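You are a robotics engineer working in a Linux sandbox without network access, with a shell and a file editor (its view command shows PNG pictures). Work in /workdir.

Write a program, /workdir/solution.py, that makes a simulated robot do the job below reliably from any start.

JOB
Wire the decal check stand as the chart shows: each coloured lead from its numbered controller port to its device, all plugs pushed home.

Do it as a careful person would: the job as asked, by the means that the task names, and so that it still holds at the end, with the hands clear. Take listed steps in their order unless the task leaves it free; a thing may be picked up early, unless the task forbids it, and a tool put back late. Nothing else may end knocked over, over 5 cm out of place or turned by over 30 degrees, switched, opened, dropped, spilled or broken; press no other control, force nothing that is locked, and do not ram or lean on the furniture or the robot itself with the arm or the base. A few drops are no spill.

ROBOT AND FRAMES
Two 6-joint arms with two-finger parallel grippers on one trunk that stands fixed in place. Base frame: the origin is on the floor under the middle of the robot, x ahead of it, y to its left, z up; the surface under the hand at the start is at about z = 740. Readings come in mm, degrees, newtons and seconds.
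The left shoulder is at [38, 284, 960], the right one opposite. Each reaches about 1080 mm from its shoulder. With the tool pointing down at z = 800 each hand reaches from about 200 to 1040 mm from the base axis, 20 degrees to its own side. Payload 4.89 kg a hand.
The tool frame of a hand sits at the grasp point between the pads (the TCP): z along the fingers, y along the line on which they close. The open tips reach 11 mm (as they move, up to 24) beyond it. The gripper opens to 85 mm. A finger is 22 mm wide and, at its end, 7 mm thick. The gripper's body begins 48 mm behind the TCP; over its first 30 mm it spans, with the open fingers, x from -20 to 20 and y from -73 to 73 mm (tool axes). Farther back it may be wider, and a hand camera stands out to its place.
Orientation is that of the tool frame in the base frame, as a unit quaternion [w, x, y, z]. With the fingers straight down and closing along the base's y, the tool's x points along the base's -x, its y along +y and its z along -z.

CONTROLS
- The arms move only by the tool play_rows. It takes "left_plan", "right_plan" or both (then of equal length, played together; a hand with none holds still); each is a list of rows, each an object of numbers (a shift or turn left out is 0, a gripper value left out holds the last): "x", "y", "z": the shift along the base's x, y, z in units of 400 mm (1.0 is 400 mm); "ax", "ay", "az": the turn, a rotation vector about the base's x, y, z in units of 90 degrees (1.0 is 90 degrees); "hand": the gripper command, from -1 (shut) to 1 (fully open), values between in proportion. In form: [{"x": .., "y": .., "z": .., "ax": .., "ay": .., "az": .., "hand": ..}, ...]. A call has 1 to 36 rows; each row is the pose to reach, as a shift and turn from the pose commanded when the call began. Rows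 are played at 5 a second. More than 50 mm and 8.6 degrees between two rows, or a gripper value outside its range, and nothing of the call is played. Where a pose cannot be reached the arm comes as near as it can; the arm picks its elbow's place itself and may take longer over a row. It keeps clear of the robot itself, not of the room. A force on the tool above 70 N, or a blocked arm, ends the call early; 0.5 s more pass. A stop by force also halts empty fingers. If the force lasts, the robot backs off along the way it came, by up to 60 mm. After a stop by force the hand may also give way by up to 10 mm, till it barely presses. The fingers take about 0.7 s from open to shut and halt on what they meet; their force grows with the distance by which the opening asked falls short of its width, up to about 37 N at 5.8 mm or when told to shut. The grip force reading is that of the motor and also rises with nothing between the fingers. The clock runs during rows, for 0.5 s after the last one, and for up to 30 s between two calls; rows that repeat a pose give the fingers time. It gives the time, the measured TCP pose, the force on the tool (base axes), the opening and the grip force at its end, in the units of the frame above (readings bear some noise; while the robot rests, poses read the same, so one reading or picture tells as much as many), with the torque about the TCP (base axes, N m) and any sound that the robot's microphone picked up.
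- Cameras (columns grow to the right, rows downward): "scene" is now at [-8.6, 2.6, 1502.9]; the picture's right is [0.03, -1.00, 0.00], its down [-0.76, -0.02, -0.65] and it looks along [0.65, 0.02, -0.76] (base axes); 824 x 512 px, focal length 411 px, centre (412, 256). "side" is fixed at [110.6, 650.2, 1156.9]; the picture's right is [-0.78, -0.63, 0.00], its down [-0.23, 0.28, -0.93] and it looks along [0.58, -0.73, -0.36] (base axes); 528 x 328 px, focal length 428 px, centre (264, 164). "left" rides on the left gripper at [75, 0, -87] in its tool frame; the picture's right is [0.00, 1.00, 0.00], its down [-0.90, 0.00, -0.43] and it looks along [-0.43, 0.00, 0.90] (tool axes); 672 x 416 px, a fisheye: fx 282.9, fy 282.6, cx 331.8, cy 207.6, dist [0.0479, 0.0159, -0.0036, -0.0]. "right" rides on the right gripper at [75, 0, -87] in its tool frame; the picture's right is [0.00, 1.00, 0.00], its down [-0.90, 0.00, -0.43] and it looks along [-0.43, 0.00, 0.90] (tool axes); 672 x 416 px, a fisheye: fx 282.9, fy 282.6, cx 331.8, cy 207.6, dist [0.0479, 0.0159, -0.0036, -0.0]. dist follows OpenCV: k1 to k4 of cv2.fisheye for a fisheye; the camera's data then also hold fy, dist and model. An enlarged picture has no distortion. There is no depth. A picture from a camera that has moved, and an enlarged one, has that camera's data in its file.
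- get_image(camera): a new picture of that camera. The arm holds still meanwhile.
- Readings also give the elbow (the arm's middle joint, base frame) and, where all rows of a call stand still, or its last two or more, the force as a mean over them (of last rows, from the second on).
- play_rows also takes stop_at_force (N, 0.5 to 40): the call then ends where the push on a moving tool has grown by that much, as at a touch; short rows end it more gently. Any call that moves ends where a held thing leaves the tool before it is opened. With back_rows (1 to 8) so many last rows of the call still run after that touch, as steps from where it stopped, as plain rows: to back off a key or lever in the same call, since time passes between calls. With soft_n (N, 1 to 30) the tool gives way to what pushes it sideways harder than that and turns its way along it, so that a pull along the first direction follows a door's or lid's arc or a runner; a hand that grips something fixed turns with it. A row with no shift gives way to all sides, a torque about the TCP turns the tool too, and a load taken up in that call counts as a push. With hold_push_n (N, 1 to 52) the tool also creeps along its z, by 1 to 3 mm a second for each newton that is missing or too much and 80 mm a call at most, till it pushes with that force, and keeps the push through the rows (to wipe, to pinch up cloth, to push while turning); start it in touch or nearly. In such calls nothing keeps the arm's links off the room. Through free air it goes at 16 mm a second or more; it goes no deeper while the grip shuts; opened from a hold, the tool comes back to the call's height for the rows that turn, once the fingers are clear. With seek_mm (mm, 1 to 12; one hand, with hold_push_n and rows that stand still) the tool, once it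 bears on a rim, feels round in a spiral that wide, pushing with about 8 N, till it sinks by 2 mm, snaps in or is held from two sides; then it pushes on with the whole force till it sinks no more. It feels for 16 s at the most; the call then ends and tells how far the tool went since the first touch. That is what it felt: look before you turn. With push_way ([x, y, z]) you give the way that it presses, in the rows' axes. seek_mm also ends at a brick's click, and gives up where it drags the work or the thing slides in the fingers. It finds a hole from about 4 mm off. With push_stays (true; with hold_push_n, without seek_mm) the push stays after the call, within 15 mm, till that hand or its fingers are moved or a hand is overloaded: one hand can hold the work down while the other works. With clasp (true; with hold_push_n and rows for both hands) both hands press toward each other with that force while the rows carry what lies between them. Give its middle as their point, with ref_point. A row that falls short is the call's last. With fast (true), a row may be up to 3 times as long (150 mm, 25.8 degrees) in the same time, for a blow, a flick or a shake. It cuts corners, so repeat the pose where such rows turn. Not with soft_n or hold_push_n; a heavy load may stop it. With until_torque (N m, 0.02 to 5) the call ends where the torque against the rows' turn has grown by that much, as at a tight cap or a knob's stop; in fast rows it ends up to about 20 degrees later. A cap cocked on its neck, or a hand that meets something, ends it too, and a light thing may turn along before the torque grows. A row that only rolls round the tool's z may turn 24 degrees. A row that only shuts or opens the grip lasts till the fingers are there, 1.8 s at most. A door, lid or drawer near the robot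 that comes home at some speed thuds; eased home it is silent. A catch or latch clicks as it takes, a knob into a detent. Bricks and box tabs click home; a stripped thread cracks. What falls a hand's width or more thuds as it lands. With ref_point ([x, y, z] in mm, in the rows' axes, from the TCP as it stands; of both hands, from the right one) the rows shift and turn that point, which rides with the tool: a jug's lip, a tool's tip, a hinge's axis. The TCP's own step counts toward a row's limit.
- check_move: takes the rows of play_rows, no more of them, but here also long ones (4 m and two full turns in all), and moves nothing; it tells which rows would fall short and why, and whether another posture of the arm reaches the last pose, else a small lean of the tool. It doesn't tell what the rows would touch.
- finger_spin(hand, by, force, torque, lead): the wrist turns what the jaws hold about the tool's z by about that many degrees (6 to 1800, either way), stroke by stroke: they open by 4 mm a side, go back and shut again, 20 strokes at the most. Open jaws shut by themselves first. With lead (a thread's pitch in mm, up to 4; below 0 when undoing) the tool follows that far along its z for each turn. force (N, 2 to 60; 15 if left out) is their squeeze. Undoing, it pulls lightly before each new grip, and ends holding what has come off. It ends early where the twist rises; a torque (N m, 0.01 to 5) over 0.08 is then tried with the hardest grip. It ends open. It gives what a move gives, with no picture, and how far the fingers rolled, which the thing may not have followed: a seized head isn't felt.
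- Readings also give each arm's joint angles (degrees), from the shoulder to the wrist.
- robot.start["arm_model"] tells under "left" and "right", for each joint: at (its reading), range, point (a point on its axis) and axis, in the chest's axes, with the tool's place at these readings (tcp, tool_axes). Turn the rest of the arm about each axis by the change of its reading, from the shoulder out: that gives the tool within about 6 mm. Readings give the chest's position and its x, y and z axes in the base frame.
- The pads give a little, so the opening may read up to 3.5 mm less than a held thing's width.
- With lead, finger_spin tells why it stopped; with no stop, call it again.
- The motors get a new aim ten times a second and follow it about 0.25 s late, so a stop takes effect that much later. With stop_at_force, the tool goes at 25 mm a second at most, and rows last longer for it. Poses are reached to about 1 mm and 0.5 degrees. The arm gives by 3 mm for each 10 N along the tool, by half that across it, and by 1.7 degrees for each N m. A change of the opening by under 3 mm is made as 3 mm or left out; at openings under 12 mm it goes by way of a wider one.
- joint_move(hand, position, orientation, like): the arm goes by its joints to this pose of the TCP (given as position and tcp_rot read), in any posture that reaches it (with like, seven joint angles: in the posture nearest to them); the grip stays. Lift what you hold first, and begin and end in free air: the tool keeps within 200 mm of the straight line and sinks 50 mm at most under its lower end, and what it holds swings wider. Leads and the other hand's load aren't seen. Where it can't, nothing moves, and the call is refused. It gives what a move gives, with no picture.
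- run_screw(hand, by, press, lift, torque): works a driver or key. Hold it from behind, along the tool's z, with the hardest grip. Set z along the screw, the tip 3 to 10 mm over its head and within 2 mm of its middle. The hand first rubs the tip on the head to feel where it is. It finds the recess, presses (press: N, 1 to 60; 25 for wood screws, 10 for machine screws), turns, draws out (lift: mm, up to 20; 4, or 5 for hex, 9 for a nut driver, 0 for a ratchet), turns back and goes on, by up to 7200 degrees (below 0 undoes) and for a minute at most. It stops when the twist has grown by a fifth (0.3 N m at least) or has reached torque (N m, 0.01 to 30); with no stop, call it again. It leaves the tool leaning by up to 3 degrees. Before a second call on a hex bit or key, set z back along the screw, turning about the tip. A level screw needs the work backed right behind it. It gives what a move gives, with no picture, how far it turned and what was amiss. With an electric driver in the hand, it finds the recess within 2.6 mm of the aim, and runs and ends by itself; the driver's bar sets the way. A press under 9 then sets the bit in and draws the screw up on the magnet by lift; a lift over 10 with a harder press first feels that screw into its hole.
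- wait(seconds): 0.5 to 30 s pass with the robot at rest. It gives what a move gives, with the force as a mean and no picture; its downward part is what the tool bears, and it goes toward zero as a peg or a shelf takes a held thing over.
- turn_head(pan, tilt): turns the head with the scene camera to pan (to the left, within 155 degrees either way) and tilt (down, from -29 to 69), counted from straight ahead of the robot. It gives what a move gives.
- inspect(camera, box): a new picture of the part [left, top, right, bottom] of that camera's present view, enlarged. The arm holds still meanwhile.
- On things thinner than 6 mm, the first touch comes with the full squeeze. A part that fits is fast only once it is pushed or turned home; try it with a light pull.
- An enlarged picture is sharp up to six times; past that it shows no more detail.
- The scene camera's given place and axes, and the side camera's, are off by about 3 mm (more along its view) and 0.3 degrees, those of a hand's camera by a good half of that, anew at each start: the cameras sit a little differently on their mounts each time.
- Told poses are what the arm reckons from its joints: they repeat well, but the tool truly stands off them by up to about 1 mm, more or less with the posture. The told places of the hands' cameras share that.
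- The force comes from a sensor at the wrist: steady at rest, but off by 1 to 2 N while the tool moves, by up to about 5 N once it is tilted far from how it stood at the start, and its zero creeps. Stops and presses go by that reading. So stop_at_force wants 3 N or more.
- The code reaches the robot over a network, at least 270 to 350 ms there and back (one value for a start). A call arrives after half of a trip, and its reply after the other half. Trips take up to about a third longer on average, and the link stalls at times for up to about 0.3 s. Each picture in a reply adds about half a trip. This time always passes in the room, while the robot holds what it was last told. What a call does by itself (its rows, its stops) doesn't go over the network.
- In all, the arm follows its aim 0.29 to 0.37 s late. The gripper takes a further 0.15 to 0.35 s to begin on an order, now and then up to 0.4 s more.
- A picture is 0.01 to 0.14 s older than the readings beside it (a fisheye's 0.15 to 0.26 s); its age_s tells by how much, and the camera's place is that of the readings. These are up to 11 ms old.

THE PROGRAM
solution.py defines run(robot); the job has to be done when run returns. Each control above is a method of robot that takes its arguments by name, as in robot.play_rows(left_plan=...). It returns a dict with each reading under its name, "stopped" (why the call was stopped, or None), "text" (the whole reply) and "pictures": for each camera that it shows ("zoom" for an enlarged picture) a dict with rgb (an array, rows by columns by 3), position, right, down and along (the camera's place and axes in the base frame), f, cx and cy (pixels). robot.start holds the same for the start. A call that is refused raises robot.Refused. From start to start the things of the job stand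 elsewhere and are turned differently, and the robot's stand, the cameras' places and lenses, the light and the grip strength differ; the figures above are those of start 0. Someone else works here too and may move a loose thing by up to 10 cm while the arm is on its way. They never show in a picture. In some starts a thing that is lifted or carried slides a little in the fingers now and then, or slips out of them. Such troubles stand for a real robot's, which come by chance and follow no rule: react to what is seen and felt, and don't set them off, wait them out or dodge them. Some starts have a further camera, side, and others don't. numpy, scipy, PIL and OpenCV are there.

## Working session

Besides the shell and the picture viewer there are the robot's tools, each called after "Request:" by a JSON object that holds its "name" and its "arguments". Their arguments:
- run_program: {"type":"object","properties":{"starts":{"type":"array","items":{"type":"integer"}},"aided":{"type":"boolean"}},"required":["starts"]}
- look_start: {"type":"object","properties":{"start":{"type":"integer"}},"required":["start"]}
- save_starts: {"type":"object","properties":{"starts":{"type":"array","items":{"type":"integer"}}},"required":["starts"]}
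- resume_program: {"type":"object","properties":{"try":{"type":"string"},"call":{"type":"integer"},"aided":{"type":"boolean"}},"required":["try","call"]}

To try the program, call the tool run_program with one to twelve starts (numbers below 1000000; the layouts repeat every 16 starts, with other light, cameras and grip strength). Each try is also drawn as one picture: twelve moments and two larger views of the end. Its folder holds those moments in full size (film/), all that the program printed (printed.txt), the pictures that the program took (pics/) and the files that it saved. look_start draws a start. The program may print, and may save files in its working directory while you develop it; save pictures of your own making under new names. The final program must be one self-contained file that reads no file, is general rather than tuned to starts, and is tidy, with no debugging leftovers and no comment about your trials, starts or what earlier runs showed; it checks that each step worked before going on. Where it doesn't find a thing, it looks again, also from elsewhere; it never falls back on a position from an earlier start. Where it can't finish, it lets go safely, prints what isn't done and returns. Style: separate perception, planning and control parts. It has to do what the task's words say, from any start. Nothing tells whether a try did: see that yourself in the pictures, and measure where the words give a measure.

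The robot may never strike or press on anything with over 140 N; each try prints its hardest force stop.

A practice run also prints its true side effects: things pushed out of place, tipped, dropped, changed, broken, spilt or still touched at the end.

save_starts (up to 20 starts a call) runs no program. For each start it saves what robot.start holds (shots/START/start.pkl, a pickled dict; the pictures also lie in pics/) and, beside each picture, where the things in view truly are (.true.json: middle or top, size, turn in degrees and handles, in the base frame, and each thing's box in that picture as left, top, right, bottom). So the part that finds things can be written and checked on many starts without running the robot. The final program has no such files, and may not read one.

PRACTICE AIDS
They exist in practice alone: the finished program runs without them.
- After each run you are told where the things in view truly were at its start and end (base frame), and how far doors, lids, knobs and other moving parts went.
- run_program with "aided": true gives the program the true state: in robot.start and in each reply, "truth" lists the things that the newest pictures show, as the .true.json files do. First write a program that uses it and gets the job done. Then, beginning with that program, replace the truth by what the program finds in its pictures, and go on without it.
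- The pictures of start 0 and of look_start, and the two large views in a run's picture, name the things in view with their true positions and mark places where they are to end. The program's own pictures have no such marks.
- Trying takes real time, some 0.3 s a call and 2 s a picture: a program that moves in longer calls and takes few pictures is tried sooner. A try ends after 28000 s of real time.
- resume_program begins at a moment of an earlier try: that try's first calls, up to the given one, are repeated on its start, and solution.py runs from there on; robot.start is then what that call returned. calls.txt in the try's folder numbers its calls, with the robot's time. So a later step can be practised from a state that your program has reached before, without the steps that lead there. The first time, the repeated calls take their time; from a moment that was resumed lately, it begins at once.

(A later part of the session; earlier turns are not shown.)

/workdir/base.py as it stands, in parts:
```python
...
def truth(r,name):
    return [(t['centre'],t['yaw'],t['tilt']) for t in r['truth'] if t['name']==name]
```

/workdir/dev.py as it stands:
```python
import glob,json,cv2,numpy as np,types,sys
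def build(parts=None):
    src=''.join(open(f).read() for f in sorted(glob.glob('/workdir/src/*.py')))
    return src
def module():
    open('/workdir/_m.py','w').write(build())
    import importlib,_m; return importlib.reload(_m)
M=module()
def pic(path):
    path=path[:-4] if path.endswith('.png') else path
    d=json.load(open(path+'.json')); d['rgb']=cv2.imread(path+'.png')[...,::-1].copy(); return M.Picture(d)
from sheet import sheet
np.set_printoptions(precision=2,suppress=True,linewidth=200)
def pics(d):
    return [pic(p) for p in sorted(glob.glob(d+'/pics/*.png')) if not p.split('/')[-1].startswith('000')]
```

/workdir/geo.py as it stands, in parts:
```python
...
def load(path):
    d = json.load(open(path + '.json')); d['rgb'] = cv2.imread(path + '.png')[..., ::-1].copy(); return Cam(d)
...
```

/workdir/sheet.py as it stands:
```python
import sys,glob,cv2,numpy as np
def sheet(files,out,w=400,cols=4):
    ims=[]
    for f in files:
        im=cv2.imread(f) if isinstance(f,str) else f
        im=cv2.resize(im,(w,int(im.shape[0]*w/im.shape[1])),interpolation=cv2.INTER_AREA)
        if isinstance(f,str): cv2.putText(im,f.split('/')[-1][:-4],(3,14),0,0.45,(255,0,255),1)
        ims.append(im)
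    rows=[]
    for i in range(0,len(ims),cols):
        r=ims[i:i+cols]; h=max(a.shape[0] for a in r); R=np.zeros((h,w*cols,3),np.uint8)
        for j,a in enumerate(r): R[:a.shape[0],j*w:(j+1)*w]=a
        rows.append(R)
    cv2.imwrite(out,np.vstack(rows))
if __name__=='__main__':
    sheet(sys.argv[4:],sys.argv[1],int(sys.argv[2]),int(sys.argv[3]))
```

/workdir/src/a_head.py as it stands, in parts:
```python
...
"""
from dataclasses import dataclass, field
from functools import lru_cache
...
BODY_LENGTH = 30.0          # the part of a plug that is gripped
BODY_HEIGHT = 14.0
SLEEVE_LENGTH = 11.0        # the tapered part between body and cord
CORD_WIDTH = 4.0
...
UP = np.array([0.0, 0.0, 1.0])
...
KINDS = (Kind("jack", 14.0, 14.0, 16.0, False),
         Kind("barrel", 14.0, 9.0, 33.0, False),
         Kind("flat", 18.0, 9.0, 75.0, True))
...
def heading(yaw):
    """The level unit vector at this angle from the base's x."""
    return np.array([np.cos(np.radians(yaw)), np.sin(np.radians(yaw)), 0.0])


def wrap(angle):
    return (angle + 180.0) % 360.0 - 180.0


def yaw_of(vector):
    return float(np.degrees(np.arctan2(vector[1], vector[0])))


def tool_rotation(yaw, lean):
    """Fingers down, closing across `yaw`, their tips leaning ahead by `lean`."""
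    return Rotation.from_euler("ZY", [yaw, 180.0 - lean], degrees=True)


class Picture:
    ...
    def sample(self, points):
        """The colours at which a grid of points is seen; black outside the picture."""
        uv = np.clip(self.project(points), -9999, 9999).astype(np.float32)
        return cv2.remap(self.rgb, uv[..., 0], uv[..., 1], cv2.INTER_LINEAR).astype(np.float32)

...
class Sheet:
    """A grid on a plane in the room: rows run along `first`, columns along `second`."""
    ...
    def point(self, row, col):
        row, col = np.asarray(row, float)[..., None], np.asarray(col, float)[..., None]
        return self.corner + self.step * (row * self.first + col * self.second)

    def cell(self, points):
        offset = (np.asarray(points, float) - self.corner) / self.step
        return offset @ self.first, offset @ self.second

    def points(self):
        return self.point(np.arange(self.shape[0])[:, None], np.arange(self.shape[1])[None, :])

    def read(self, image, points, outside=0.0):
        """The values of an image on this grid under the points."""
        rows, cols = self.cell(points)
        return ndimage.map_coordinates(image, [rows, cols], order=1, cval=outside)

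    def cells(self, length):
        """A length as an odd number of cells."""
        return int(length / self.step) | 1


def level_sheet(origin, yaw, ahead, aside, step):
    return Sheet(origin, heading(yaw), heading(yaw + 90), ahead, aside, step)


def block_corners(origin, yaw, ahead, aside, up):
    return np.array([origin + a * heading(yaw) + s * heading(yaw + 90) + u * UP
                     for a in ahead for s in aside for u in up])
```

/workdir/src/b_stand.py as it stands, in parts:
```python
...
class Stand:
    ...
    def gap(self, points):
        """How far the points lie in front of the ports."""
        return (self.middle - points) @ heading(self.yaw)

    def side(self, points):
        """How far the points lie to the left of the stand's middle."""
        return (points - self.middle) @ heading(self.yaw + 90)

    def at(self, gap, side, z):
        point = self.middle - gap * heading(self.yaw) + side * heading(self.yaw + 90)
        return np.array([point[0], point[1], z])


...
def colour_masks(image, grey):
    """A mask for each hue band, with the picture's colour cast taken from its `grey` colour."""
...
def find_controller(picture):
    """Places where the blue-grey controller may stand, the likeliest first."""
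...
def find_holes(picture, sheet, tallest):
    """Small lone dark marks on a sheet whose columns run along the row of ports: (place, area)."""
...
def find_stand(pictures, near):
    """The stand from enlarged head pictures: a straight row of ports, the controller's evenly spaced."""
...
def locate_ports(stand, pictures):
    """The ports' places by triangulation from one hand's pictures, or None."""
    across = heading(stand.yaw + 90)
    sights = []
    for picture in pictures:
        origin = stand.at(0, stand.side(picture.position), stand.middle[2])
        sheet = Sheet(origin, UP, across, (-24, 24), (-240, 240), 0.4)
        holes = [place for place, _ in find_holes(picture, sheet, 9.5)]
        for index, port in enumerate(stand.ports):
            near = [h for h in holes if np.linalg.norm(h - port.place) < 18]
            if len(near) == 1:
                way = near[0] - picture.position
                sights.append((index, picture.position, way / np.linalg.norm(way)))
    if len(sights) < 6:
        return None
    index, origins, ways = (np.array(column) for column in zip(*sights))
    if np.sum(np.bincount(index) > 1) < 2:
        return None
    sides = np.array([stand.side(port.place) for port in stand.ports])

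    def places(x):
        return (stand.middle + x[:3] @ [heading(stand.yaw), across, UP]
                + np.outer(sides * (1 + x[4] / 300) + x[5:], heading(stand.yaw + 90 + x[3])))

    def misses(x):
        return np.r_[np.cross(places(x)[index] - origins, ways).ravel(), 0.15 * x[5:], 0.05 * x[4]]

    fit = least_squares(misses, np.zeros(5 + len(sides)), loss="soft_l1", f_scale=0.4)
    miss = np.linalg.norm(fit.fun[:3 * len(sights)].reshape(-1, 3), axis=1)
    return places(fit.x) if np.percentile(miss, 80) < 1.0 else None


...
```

View /workdir/v/a.png

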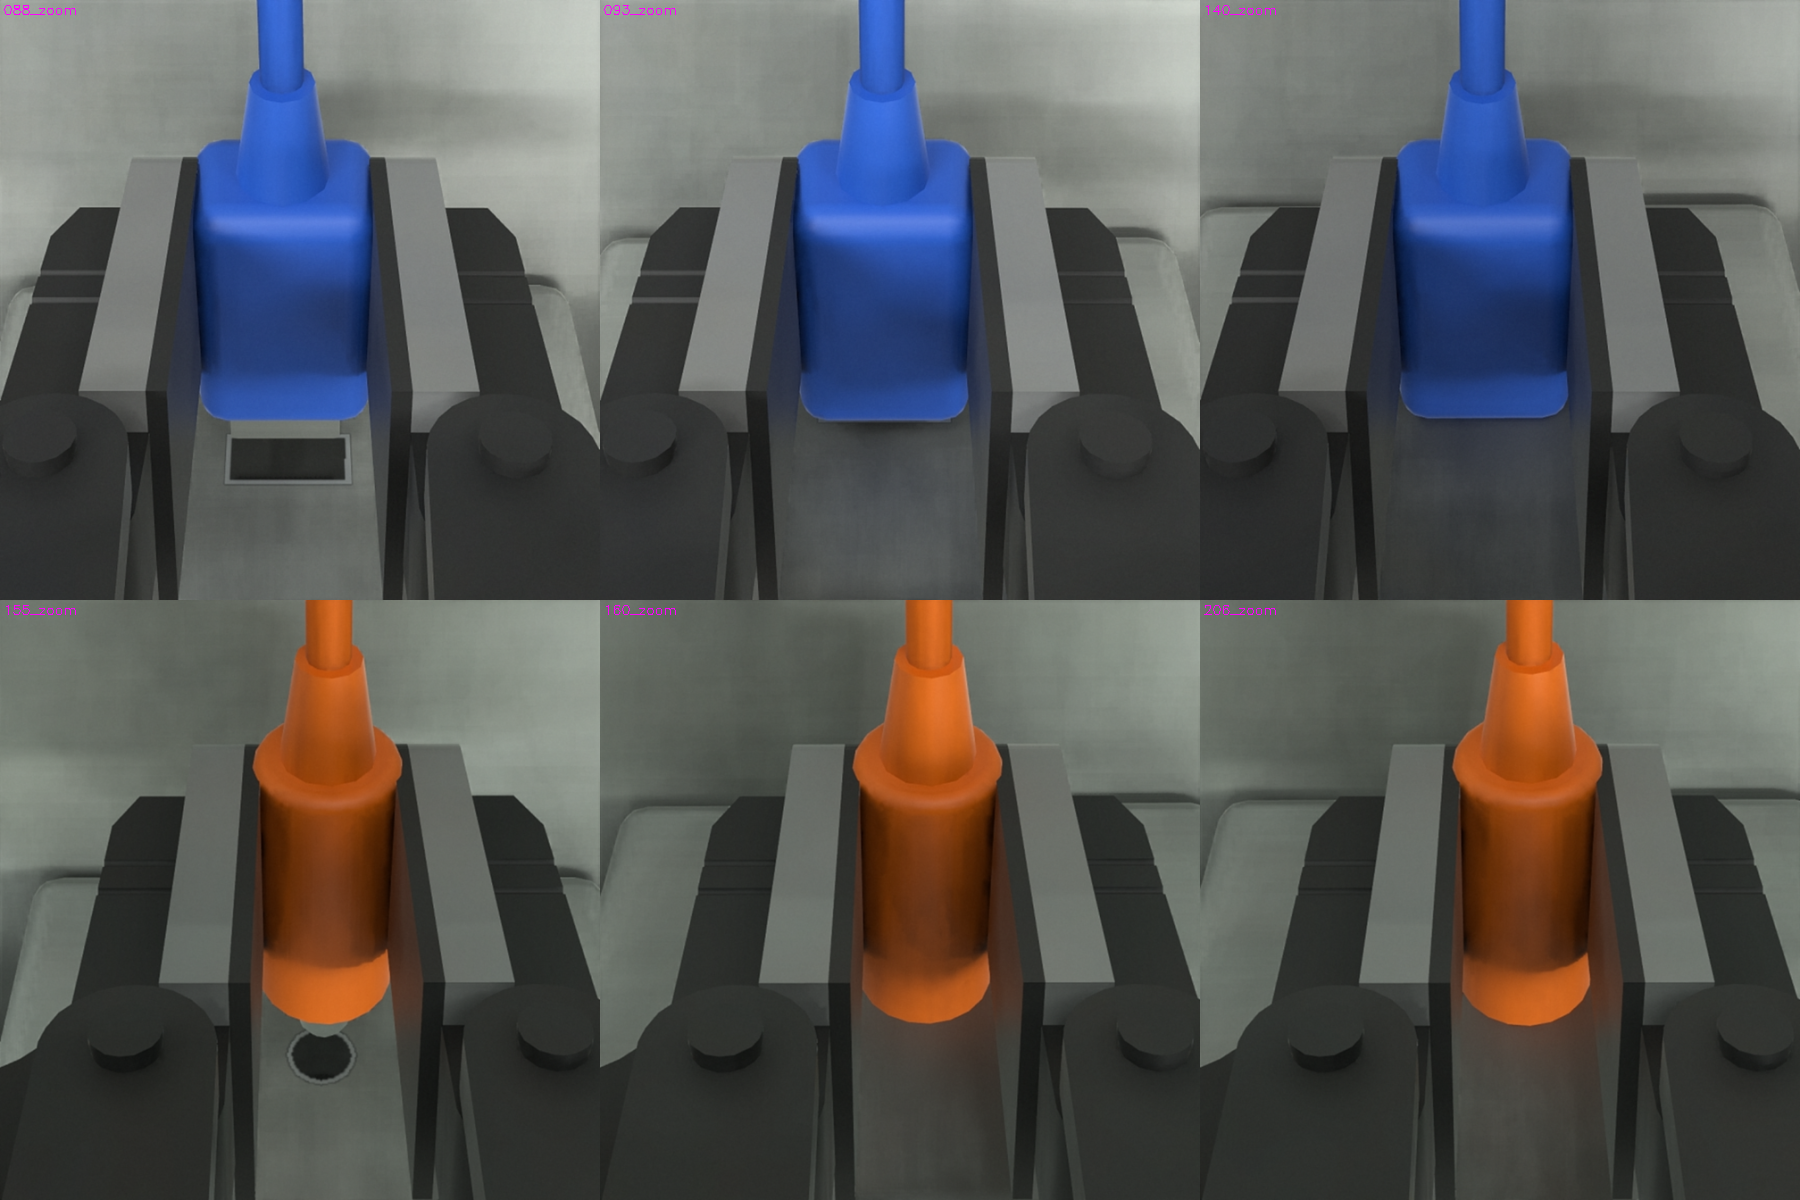

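```bash
cd /workdir && python3 - <<'E'
import re
s=open('src/a_head.py').read()
s=s.replace('''    def points(self):
''','''    def behind(self, points, eye):
        """Where the lines of sight from `eye` through the points meet the sheet."""
        normal = np.cross(self.first, self.second)
        sight = np.asarray(points, float) - eye
        return eye + sight * ((self.corner - eye) @ normal / (sight @ normal))[..., None]

    def points(self):
''')
s=s.replace('''def tool_rotation(yaw, lean):''','''def level_axes(yaw, pitch=0.0):
    """Rows ahead, left and up of a thing that points along `yaw`, its nose raised by `pitch`."""
    return Rotation.from_euler("ZY", [yaw, -pitch], degrees=True).as_matrix().T


def tool_rotation(yaw, lean):''')
open('src/a_head.py','w').write(s)
s=open('src/b_stand.py').read()
old=s[s.index("    across = heading(stand.yaw + 90)\n    sights = []"):s.index("    sides = np.array([stand.side(port.place)")]
new='''    across = heading(stand.yaw + 90)
    origins, holes = [], []
    for picture in pictures:
        origin = stand.at(0, stand.side(picture.position), stand.middle[2])
        for place, _ in find_holes(picture, Sheet(origin, UP, across, (-24, 24), (-240, 240), 0.4), 9.5):
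            origins.append(picture.position)
            holes.append(place)
    if len(holes) < 6:
        return None
    origins, ways = np.array(origins), np.array(holes) - origins
    level = origins + ways * ((stand.middle[2] - origins[:, 2]) / ways[:, 2])[:, None]
    offsets = level[:, None] - [port.place for port in stand.ports]
    index = np.linalg.norm(offsets, axis=2).argmin(1)
    offsets = offsets[np.arange(len(index)), index]
    agree = np.linalg.norm(offsets[:, None] - offsets, axis=2) < 6
    kept = agree[agree.sum(1).argmax()]
    index, origins, ways = index[kept], origins[kept], ways[kept] / np.linalg.norm(ways[kept], axis=1)[:, None]
    if len(index) < 6 or np.sum(np.bincount(index) > 1) < 2:
        return None
'''
s=s.replace(old,new).replace("3 * len(sights)","3 * len(index)")
open('src/b_stand.py','w').write(s)
E
cat > src/c_plugs.py <<'E'


# ---------------------------------------------------------------------------- perception: plugs

@dataclass(eq=False)
class Plug:
    colour: str
    kind: Kind
    place: np.ndarray           # the middle of its body
    axes: np.ndarray            # rows: towards its nose, left, up
    score: float = 0.0

    @property
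    def yaw(self):
        return yaw_of(self.axes[0])

    @property
    def tip(self):
        return self.place + (BODY_LENGTH / 2 + self.kind.nose) * self.axes[0]


@lru_cache(maxsize=None)
def plug_parts(kind):
    """The corners of a plug's convex parts (body, sleeve, start of the cord) in its own axes."""
    angles = np.linspace(0, 2 * np.pi, 16, endpoint=False)

    def rings(*sections):
        return np.vstack([np.c_[np.full(16, x), r * np.cos(angles), r * np.sin(angles)] for x, r in sections])

    end, radius = BODY_LENGTH / 2, BODY_HEIGHT / 2
    if kind.flat:
        ball = rings(*((3 * np.sin(a), 3 * np.cos(a)) for a in np.radians([-90, -60, -30, 0, 30, 60, 90])))
        body = np.vstack([ball + corner for corner in block_corners(
            np.zeros(3), 0, (3 - end, end - 3), (3 - kind.width / 2, kind.width / 2 - 3), (3 - radius, radius - 3))])
    else:
        body = rings((end, radius), (1.7 - end, radius), (0.5 - end, radius - 0.5), (-end, radius - 1.7))
    tail = -end - SLEEVE_LENGTH
    return body, rings((-end, 4.5), (tail, 3.0)), rings((tail, CORD_WIDTH / 2), (tail - 20, CORD_WIDTH / 2))


def draw_plug(sheet, eye, plug):
    """How much of each cell of the sheet the plug covers, as seen from `eye`."""
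    fine = 3
    image = np.zeros((sheet.shape[0] * fine, sheet.shape[1] * fine), np.uint8)
    for part in plug_parts(plug.kind):
        rows, cols = sheet.cell(sheet.behind(plug.place + part @ plug.axes, eye))
        corners = np.round((np.c_[cols, rows] * fine + fine // 2) * 16).astype(np.int32)
        cv2.fillConvexPoly(image, cv2.convexHull(corners), 255, shift=4)
    return cv2.resize(image, sheet.shape[::-1], interpolation=cv2.INTER_AREA).astype(np.float32) / 255


def match_plug(likeness, sheet, eye, guess, reach, blur):
    """The guess shifted along the sheet, by `reach` at most, to where its outline stands out best."""
    ahead = guess.axes[0] - (guess.axes[0] @ np.cross(sheet.first, sheet.second)) * np.cross(sheet.first, sheet.second)
    ahead /= np.linalg.norm(ahead)
    axes = sheet.behind(guess.place, eye), ahead, np.cross(np.cross(sheet.first, sheet.second), ahead)
    span = np.array([[-38.0, 30.0], [-20.0, 20.0]])
    inner = Sheet(*axes, *span, sheet.step)
    outer = Sheet(*axes, *(span + np.outer(reach, [-1, 1])), sheet.step)
    shape = draw_plug(inner, eye, guess)
    kernel = shape - cv2.GaussianBlur(shape, (0, 0), blur / sheet.step, borderType=cv2.BORDER_REPLICATE)
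    scores = cv2.matchTemplate(sheet.read(likeness, outer.points()), kernel / np.sum(kernel * shape), cv2.TM_CCORR)
    row, col = np.unravel_index(scores.argmax(), scores.shape)
    return replace(guess, place=guess.place + outer.point(row, col) - inner.corner, score=float(scores[row, col]))


class TableView:
    """The leads in front of the stand as one picture shows them on a level sheet."""

    def __init__(self, picture, sheet, stand):
        self.eye, self.sheet = picture.position, sheet
        points = sheet.points()
        image = picture.sample(points)
        seen = ndimage.minimum_filter(image.max(2) > 12, 5) & (stand.gap(points) > -6)
        image = cv2.GaussianBlur(image, (0, 0), 0.7)
        masks = colour_masks(image, np.median(image[seen], axis=0) if seen.any() else np.ones(3))
        self.likeness = {colour: (mask & seen).astype(np.float32) for colour, mask in masks.items()}
        tinted = ndimage.maximum_filter(sum(self.likeness.values()), 3) > 0
        self.likeness["white"] = self.whiteness(image.mean(2)) * (seen & ~tinted)

    def whiteness(self, grey):
        """Narrow things that are brighter than the table round them (0..1)."""
        coarse = cv2.resize(grey, None, fx=self.sheet.step / 5, fy=self.sheet.step / 5, interpolation=cv2.INTER_AREA)
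        table = cv2.resize(ndimage.median_filter(coarse, 13), grey.shape[::-1])
        table = np.maximum(table, cv2.morphologyEx(grey, cv2.MORPH_OPEN, np.ones((self.sheet.cells(36),) * 2)))
        expected = np.minimum(0.14 * table, np.maximum(0.5 * (255 - table), 6))
        return np.clip(((grey - table) / (expected + 1e-3) - 0.25) / 0.5, 0, 1)

    def best_match(self, guess, yaws, reach):
        return max((match_plug(self.likeness[guess.colour], self.sheet, self.eye,
                               replace(guess, axes=level_axes(yaw)), reach, 3.0) for yaw in yaws),
                   key=lambda plug: plug.score)

    def plugs(self, colour, kind):
        """The plugs of one colour, the clearest first."""
        size = self.sheet.cells(11)
        filled = cv2.GaussianBlur(cv2.blur(self.likeness[colour], (size, size)), (0, 0), 2.5 / self.sheet.step)
        found = []
        for _ in range(5):
            row, col = np.unravel_index(filled.argmax(), filled.shape)
            if filled[row, col] < 0.5:
                break
            plug = Plug(colour, kind, self.sheet.point(row, col), level_axes(0))
            plug = self.best_match(plug, np.arange(0, 360, 15), (16, 5))
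            plug = self.best_match(plug, plug.yaw + np.arange(-9, 10, 3), (3, 2))
            cv2.circle(filled, (int(col), int(row)), self.sheet.cells(8), 0, -1)
            if plug.score > 0.35 and all(np.linalg.norm(plug.place - other.place) > 11 for other in found):
                found.append(plug)
                filled[ndimage.maximum_filter(draw_plug(self.sheet, self.eye, plug) > 0, 5)] = 0
        return sorted(found, key=lambda plug: -plug.score)
E
sed -i 's/from dataclasses import dataclass, field/from dataclasses import dataclass, field, replace/' src/a_head.py
cat > t4.py <<'E'
from dev import *
import time
K=dict(yellow=0,green=0,orange=1,red=1,blue=2,white=2)
out=[];out2=[]
def show(v,P,found):
    im=P.sample(v.sheet.points())[...,::-1].astype(np.uint8).copy()
    im[v.likeness['white']>0.5]=(255,255,0)
    for p in found:
        cs,_=cv2.findContours((M.draw_plug(v.sheet,v.eye,p)>0.5).astype(np.uint8),0,1); cv2.drawContours(im,cs,-1,(255,0,255),1)
    return im[::-1,::-1].copy()
for d in sorted(glob.glob('runs/006_*')):
    P=pics(d); T=json.load(open(d+'/truth.json'))
    st=M.find_stand(P[1:4],M.find_controller(P[0])[0])
    if not st: continue
    Q=[M.locate_ports(st,pp) for pp in ([P[6],P[8]],[P[7],P[9]])]
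    sh=np.mean(Q,axis=(0,1))-np.mean([p.place for p in st.ports],0); sh[2]=0
    P[5].position+=sh; st.middle+=sh
    t=time.time(); v=M.TableView(P[5],M.level_sheet(st.at(0,0,747),st.yaw,(-300,10),(-500,500),1.0),st)
    F=[p for c,k in K.items() for p in v.plugs(c,M.KINDS[k])]
    def err(p):
        c=[t for t in T if t['name']==p.colour+' plug']
        if not c: return '%s %.2f'%(p.colour[0],p.score)
        q=p.place+(15-(13.5 if p.kind.name=='jack' else 16))*p.axes[0]
        t=min(c,key=lambda t:np.linalg.norm(q-t['centre'])); e=p.axes@(q-t['centre'])
        return '%s %.2f(%.0f,%.0f,%.0f)'%(p.colour[0],p.score,e[0],e[1],M.wrap(p.yaw-t['yaw']-90))
    print(d[9:],sh,round(time.time()-t,1),' '.join(map(err,F)))
    out.append(show(v,P[5],F))
    for k,c in ((10,'white'),(11,'orange')):
        t=[t for t in T if t['name']==c+' plug'][0]; t0=time.time()
        v=M.TableView(P[k],M.level_sheet(np.array(t['centre']),t['yaw']+90,(-90,50),(-80,80),0.5),st)
        F=v.plugs(c,M.KINDS[K[c]]); print('    ',round(time.time()-t0,1),' '.join(map(err,F)))
        out2.append(show(v,P[k],F))
sheet(out,'v/a.png',900,2);sheet(out2,'v/b.png',300,6)
E
python3 t4.py
```

```text
start1 [ 4.48 -5.9   0.  ] 0.9 y 0.85(1,1,2) y 0.85(1,1,-1) y 0.45(80,-6,-175) y 0.44(-37,8,5) y 0.44(146,1,179) g 0.90(1,2,-1) g 0.89(0,1,-1) o 0.81(2,3,1) o 0.80(2,3,-2) o 0.42(83,-15,-170) o 0.41(59,-5,-176) o 0.38(72,-8,-176) r 0.92 r 0.89 r 0.40 w 0.51(9,1,3) w 0.49(9,1,6) w 0.42(-126,-414,18) w 0.39(102,-109,-21) w 0.37(135,68,-90)
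     0.4 w 0.84(-1,0,0) w 0.69(-0,1,0)
     0.3 o 0.86(-1,1,1) o 0.81(-0,1,-2)
start12 [ -3.51 -14.03   0.  ] 0.9 y 0.75(1,-1,-1) y 0.74(0,-2,1) y 0.46(193,-46,175) y 0.42(173,58,157) y 0.41(-155,-9,-23) g 0.90(-0,-2,-1) g 0.88(-1,-1,2) o 0.85(-2,-2,0) o 0.77(-3,-2,-1) o 0.49(-63,-12,-6) o 0.44(64,7,173) r 0.94 r 0.90 r 0.43 b 0.41(64,-228,179) b 0.39(-623,22,49) w 0.47(105,585,168) w 0.44(125,581,168) w 0.40(182,-547,-21)
     0.4 w 0.88(-1,-2,0) w 0.83(-0,-2,0)
     0.3 o 0.90(-0,-1,0) o 0.84(-1,-0,-1)
start13 [ 3.93 -7.72  0.  ] 0.9 y 0.75(2,-0,3) y 0.74(3,-1,-0) y 0.44(-66,-14,-6) y 0.35(194,88,153) g 0.86(3,-1,-1) g 0.84(1,-1,-1) o 0.83(4,-0,-1) o 0.80(3,-1,-1) o 0.37(53,9,164) r 0.92 r 0.85 w 0.74(1,-3,1) w 0.43(365,465,-155) w 0.42(-81,196,148) w 0.40(-1,174,151) w 0.35(7,-340,4)
     0.2 w 0.87(1,1,1) w 0.78(-0,-1,-2)
     0.2 o 0.90(1,-3,-1) o 0.85(1,-1,-1)
start14 [-6.   2.2  0. ] 0.8 y 0.76(0,0,1) y 0.76(-0,1,1) y 0.46(105,7,175) y 0.46(71,3,175) y 0.44(-59,-10,-5) g 0.94(0,1,0) g 0.93(-1,1,0) o 0.85(-1,-1,-0) o 0.84(-1,-1,-0) o 0.44(-33,-2,-0) r 0.88 r 0.46 b 0.92(0,3,0) b 0.90(1,3,0) b 0.49(-234,557,159) b 0.42(508,-304,-60) w 0.70(3,2,0) w 0.62(12,2,-1) w 0.48(135,364,153) w 0.44(71,117,138) w 0.39(129,-285,-45)
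     0.2 w 0.81(-2,1,-1) w 0.79(-1,2,0)
     0.2 o 0.97(-2,0,-0) o 0.96(-1,1,-0)
start2 [8.28 0.27 0.  ] 1.0 y 0.83(2,-2,-1) y 0.81(3,-1,-1) y 0.49(156,11,176) y 0.47(-63,-8,-4) y 0.44(-45,-9,-7) g 0.64(0,-1,178) g 0.63(4,1,-179) g 0.38(207,52,163) o 0.80(2,-3,0) o 0.77(2,-3,0) o 0.40(58,-1,-174) o 0.37(57,-2,-171) r 0.92 r 0.88 r 0.44 r 0.38 r 0.37 w 0.76(2,-1,-1) w 0.74(2,-1,-1) w 0.48(-61,82,-163) w 0.39(314,500,-148) w 0.35(-486,301,119)
     0.2 w 0.87(1,-0,-1) w 0.74(-0,-0,-1)
     0.2 o 0.92(0,-1,0) o 0.88(0,-1,0)Traceback (most recent call last):
  File "/workdir/t4.py", line 16, in <module>
    sh=np.mean(Q,axis=(0,1))-np.mean([p.place for p in st.ports],0); sh[2]=0
       ~~~~~~~^^^^^^^^^^^^^^
    return _methods._mean(a, axis=axis, dtype=dtype,
           ~~~~~~~~~~~~~~^^^^^^^^^^^^^^^^^^^^^^^^^^^
                          out=out, **kwargs)
                          ^^^^^^^^^^^^^^^^^^
    arr = asanyarray(a)
ValueError: setting an array element with a sequence. The requested array has an inhomogeneous shape after 1 dimensions. The detected shape was (2,) + inhomogeneous part.
```

View /workdir/v/a.png

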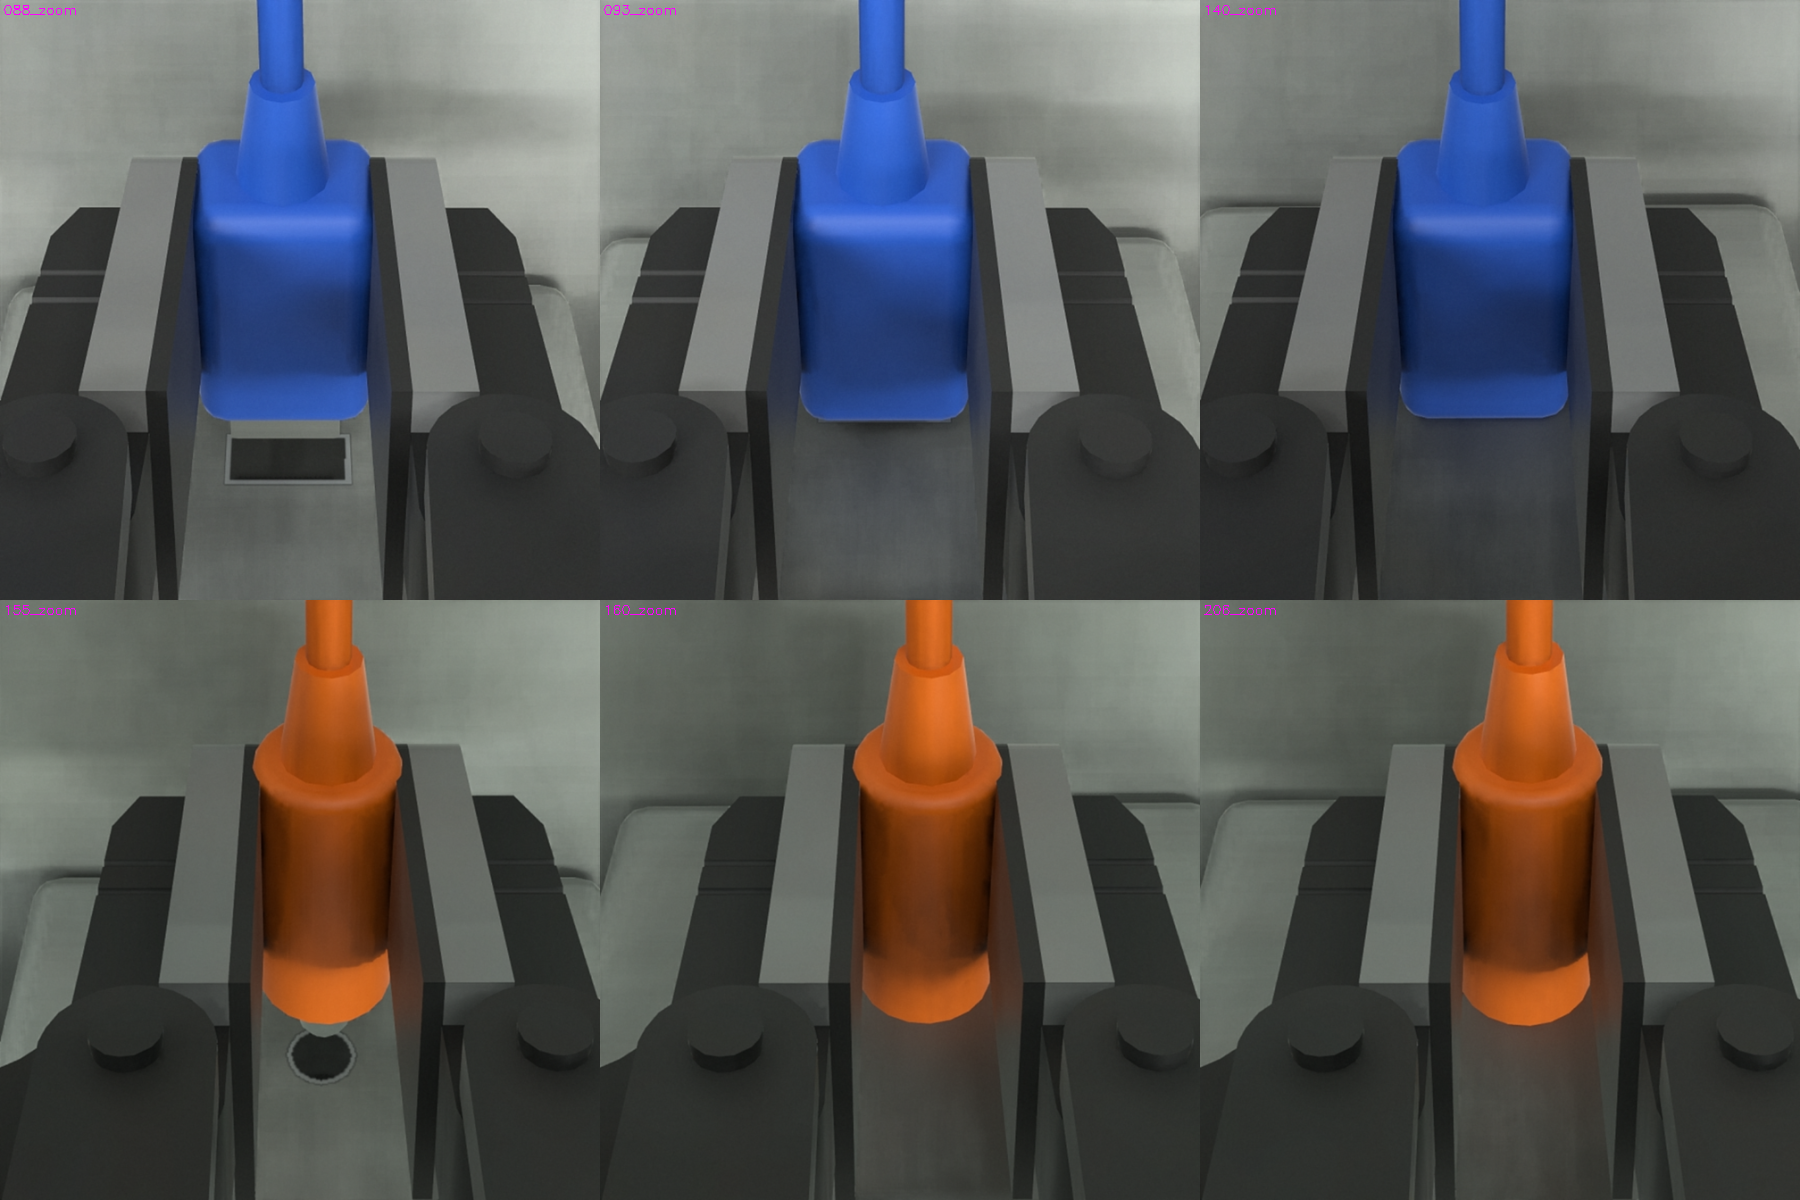

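View /workdir/v/b.png

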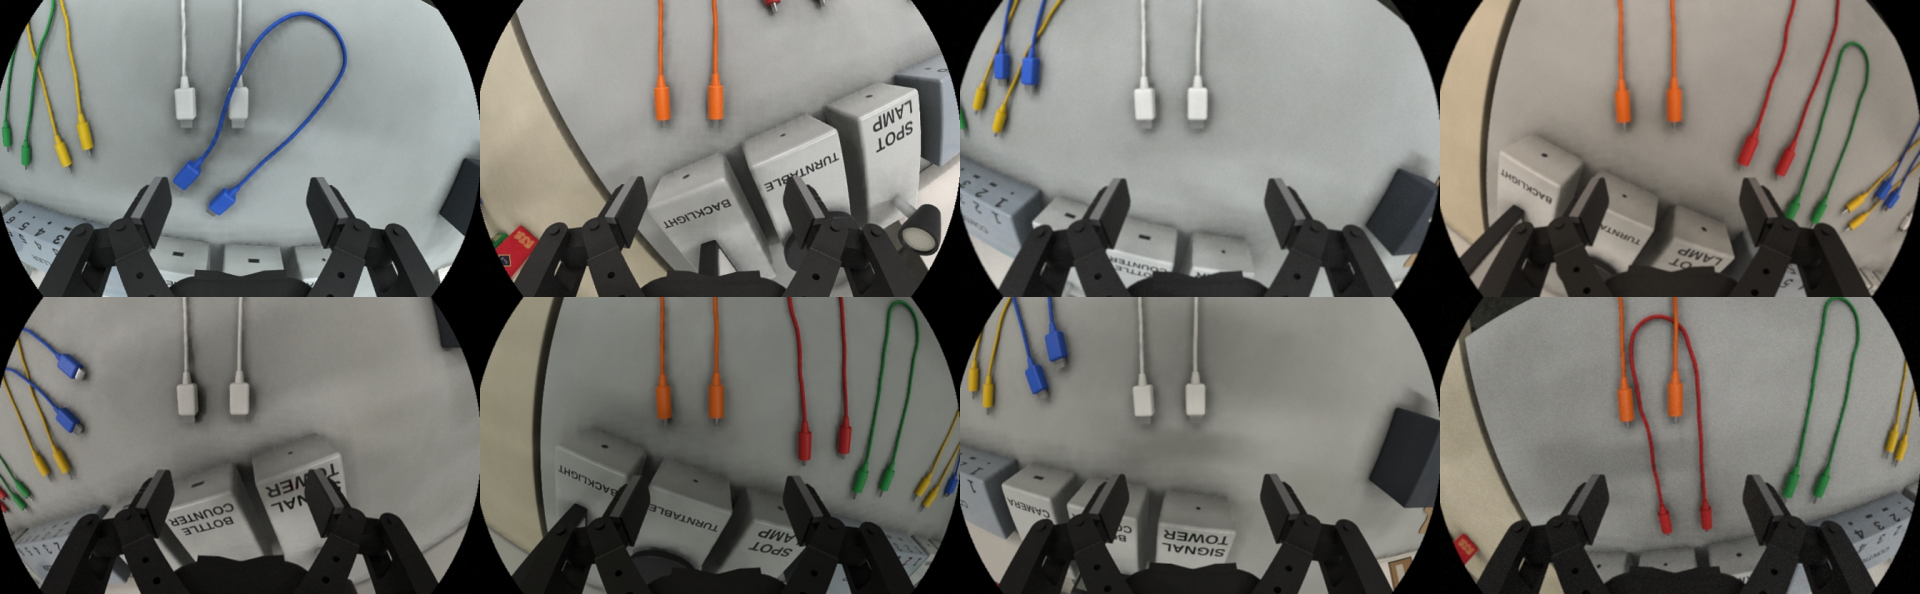

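```bash
cd /workdir && python3 - <<'E'
from dev import *
d='runs/006_start4'; P=pics(d); st=M.find_stand(P[1:4],M.find_controller(P[0])[0])
for pp in ([P[6],P[8]],[P[7],P[9]]):
    for p in pp:
        o=st.at(0,st.side(p.position),st.middle[2])
        H=M.find_holes(p,M.Sheet(o,M.UP,M.heading(st.yaw+90),(-24,24),(-240,240),0.4),9.5)
        print([(round(st.side(h)),round(h[2]),round(a)) for h,a in H])
    print(M.locate_ports(st,pp) is not None)
out=[]
for n in (2,13,1):
    d='runs/006_start%d'%n; P=pics(d); st=M.find_stand(P[1:4],M.find_controller(P[0])[0])
    v=M.TableView(P[5],M.level_sheet(st.at(0,0,747),st.yaw,(-300,10),(-500,500),1.0),st)
    im=P[5].sample(v.sheet.points())[...,::-1].astype(np.uint8)
    L=np.dstack([v.likeness['white']+v.likeness['blue'],v.likeness['white']+v.likeness['green']+v.likeness['yellow']+.5*v.likeness['orange'],v.likeness['white']+v.likeness['red']+v.likeness['yellow']+v.likeness['orange']])
    out+=[im[::-1,::-1],(np.clip(L,0,1)*255).astype(np.uint8)[::-1,::-1]]
sheet(out,'v/a.png',1000,2)
E
```

```text
[(193, 764, 69), (288, 764, 71), (384, 764, 15), (98, 765, 15)]
[(291, 764, 73), (-22, 765, 29), (195, 764, 72), (-102, 765, 27), (58, 764, 62), (18, 764, 61), (99, 764, 13), (-62, 765, 12), (234, 790, 50)]
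False
[(-200, 768, 33), (-103, 768, 29), (-22, 768, 31), (59, 768, 69), (18, 768, 72), (100, 768, 14), (-63, 768, 12)]
[(-389, 767, 33), (-196, 767, 34), (-99, 767, 29), (-293, 767, 15), (-59, 767, 15)]
True
```

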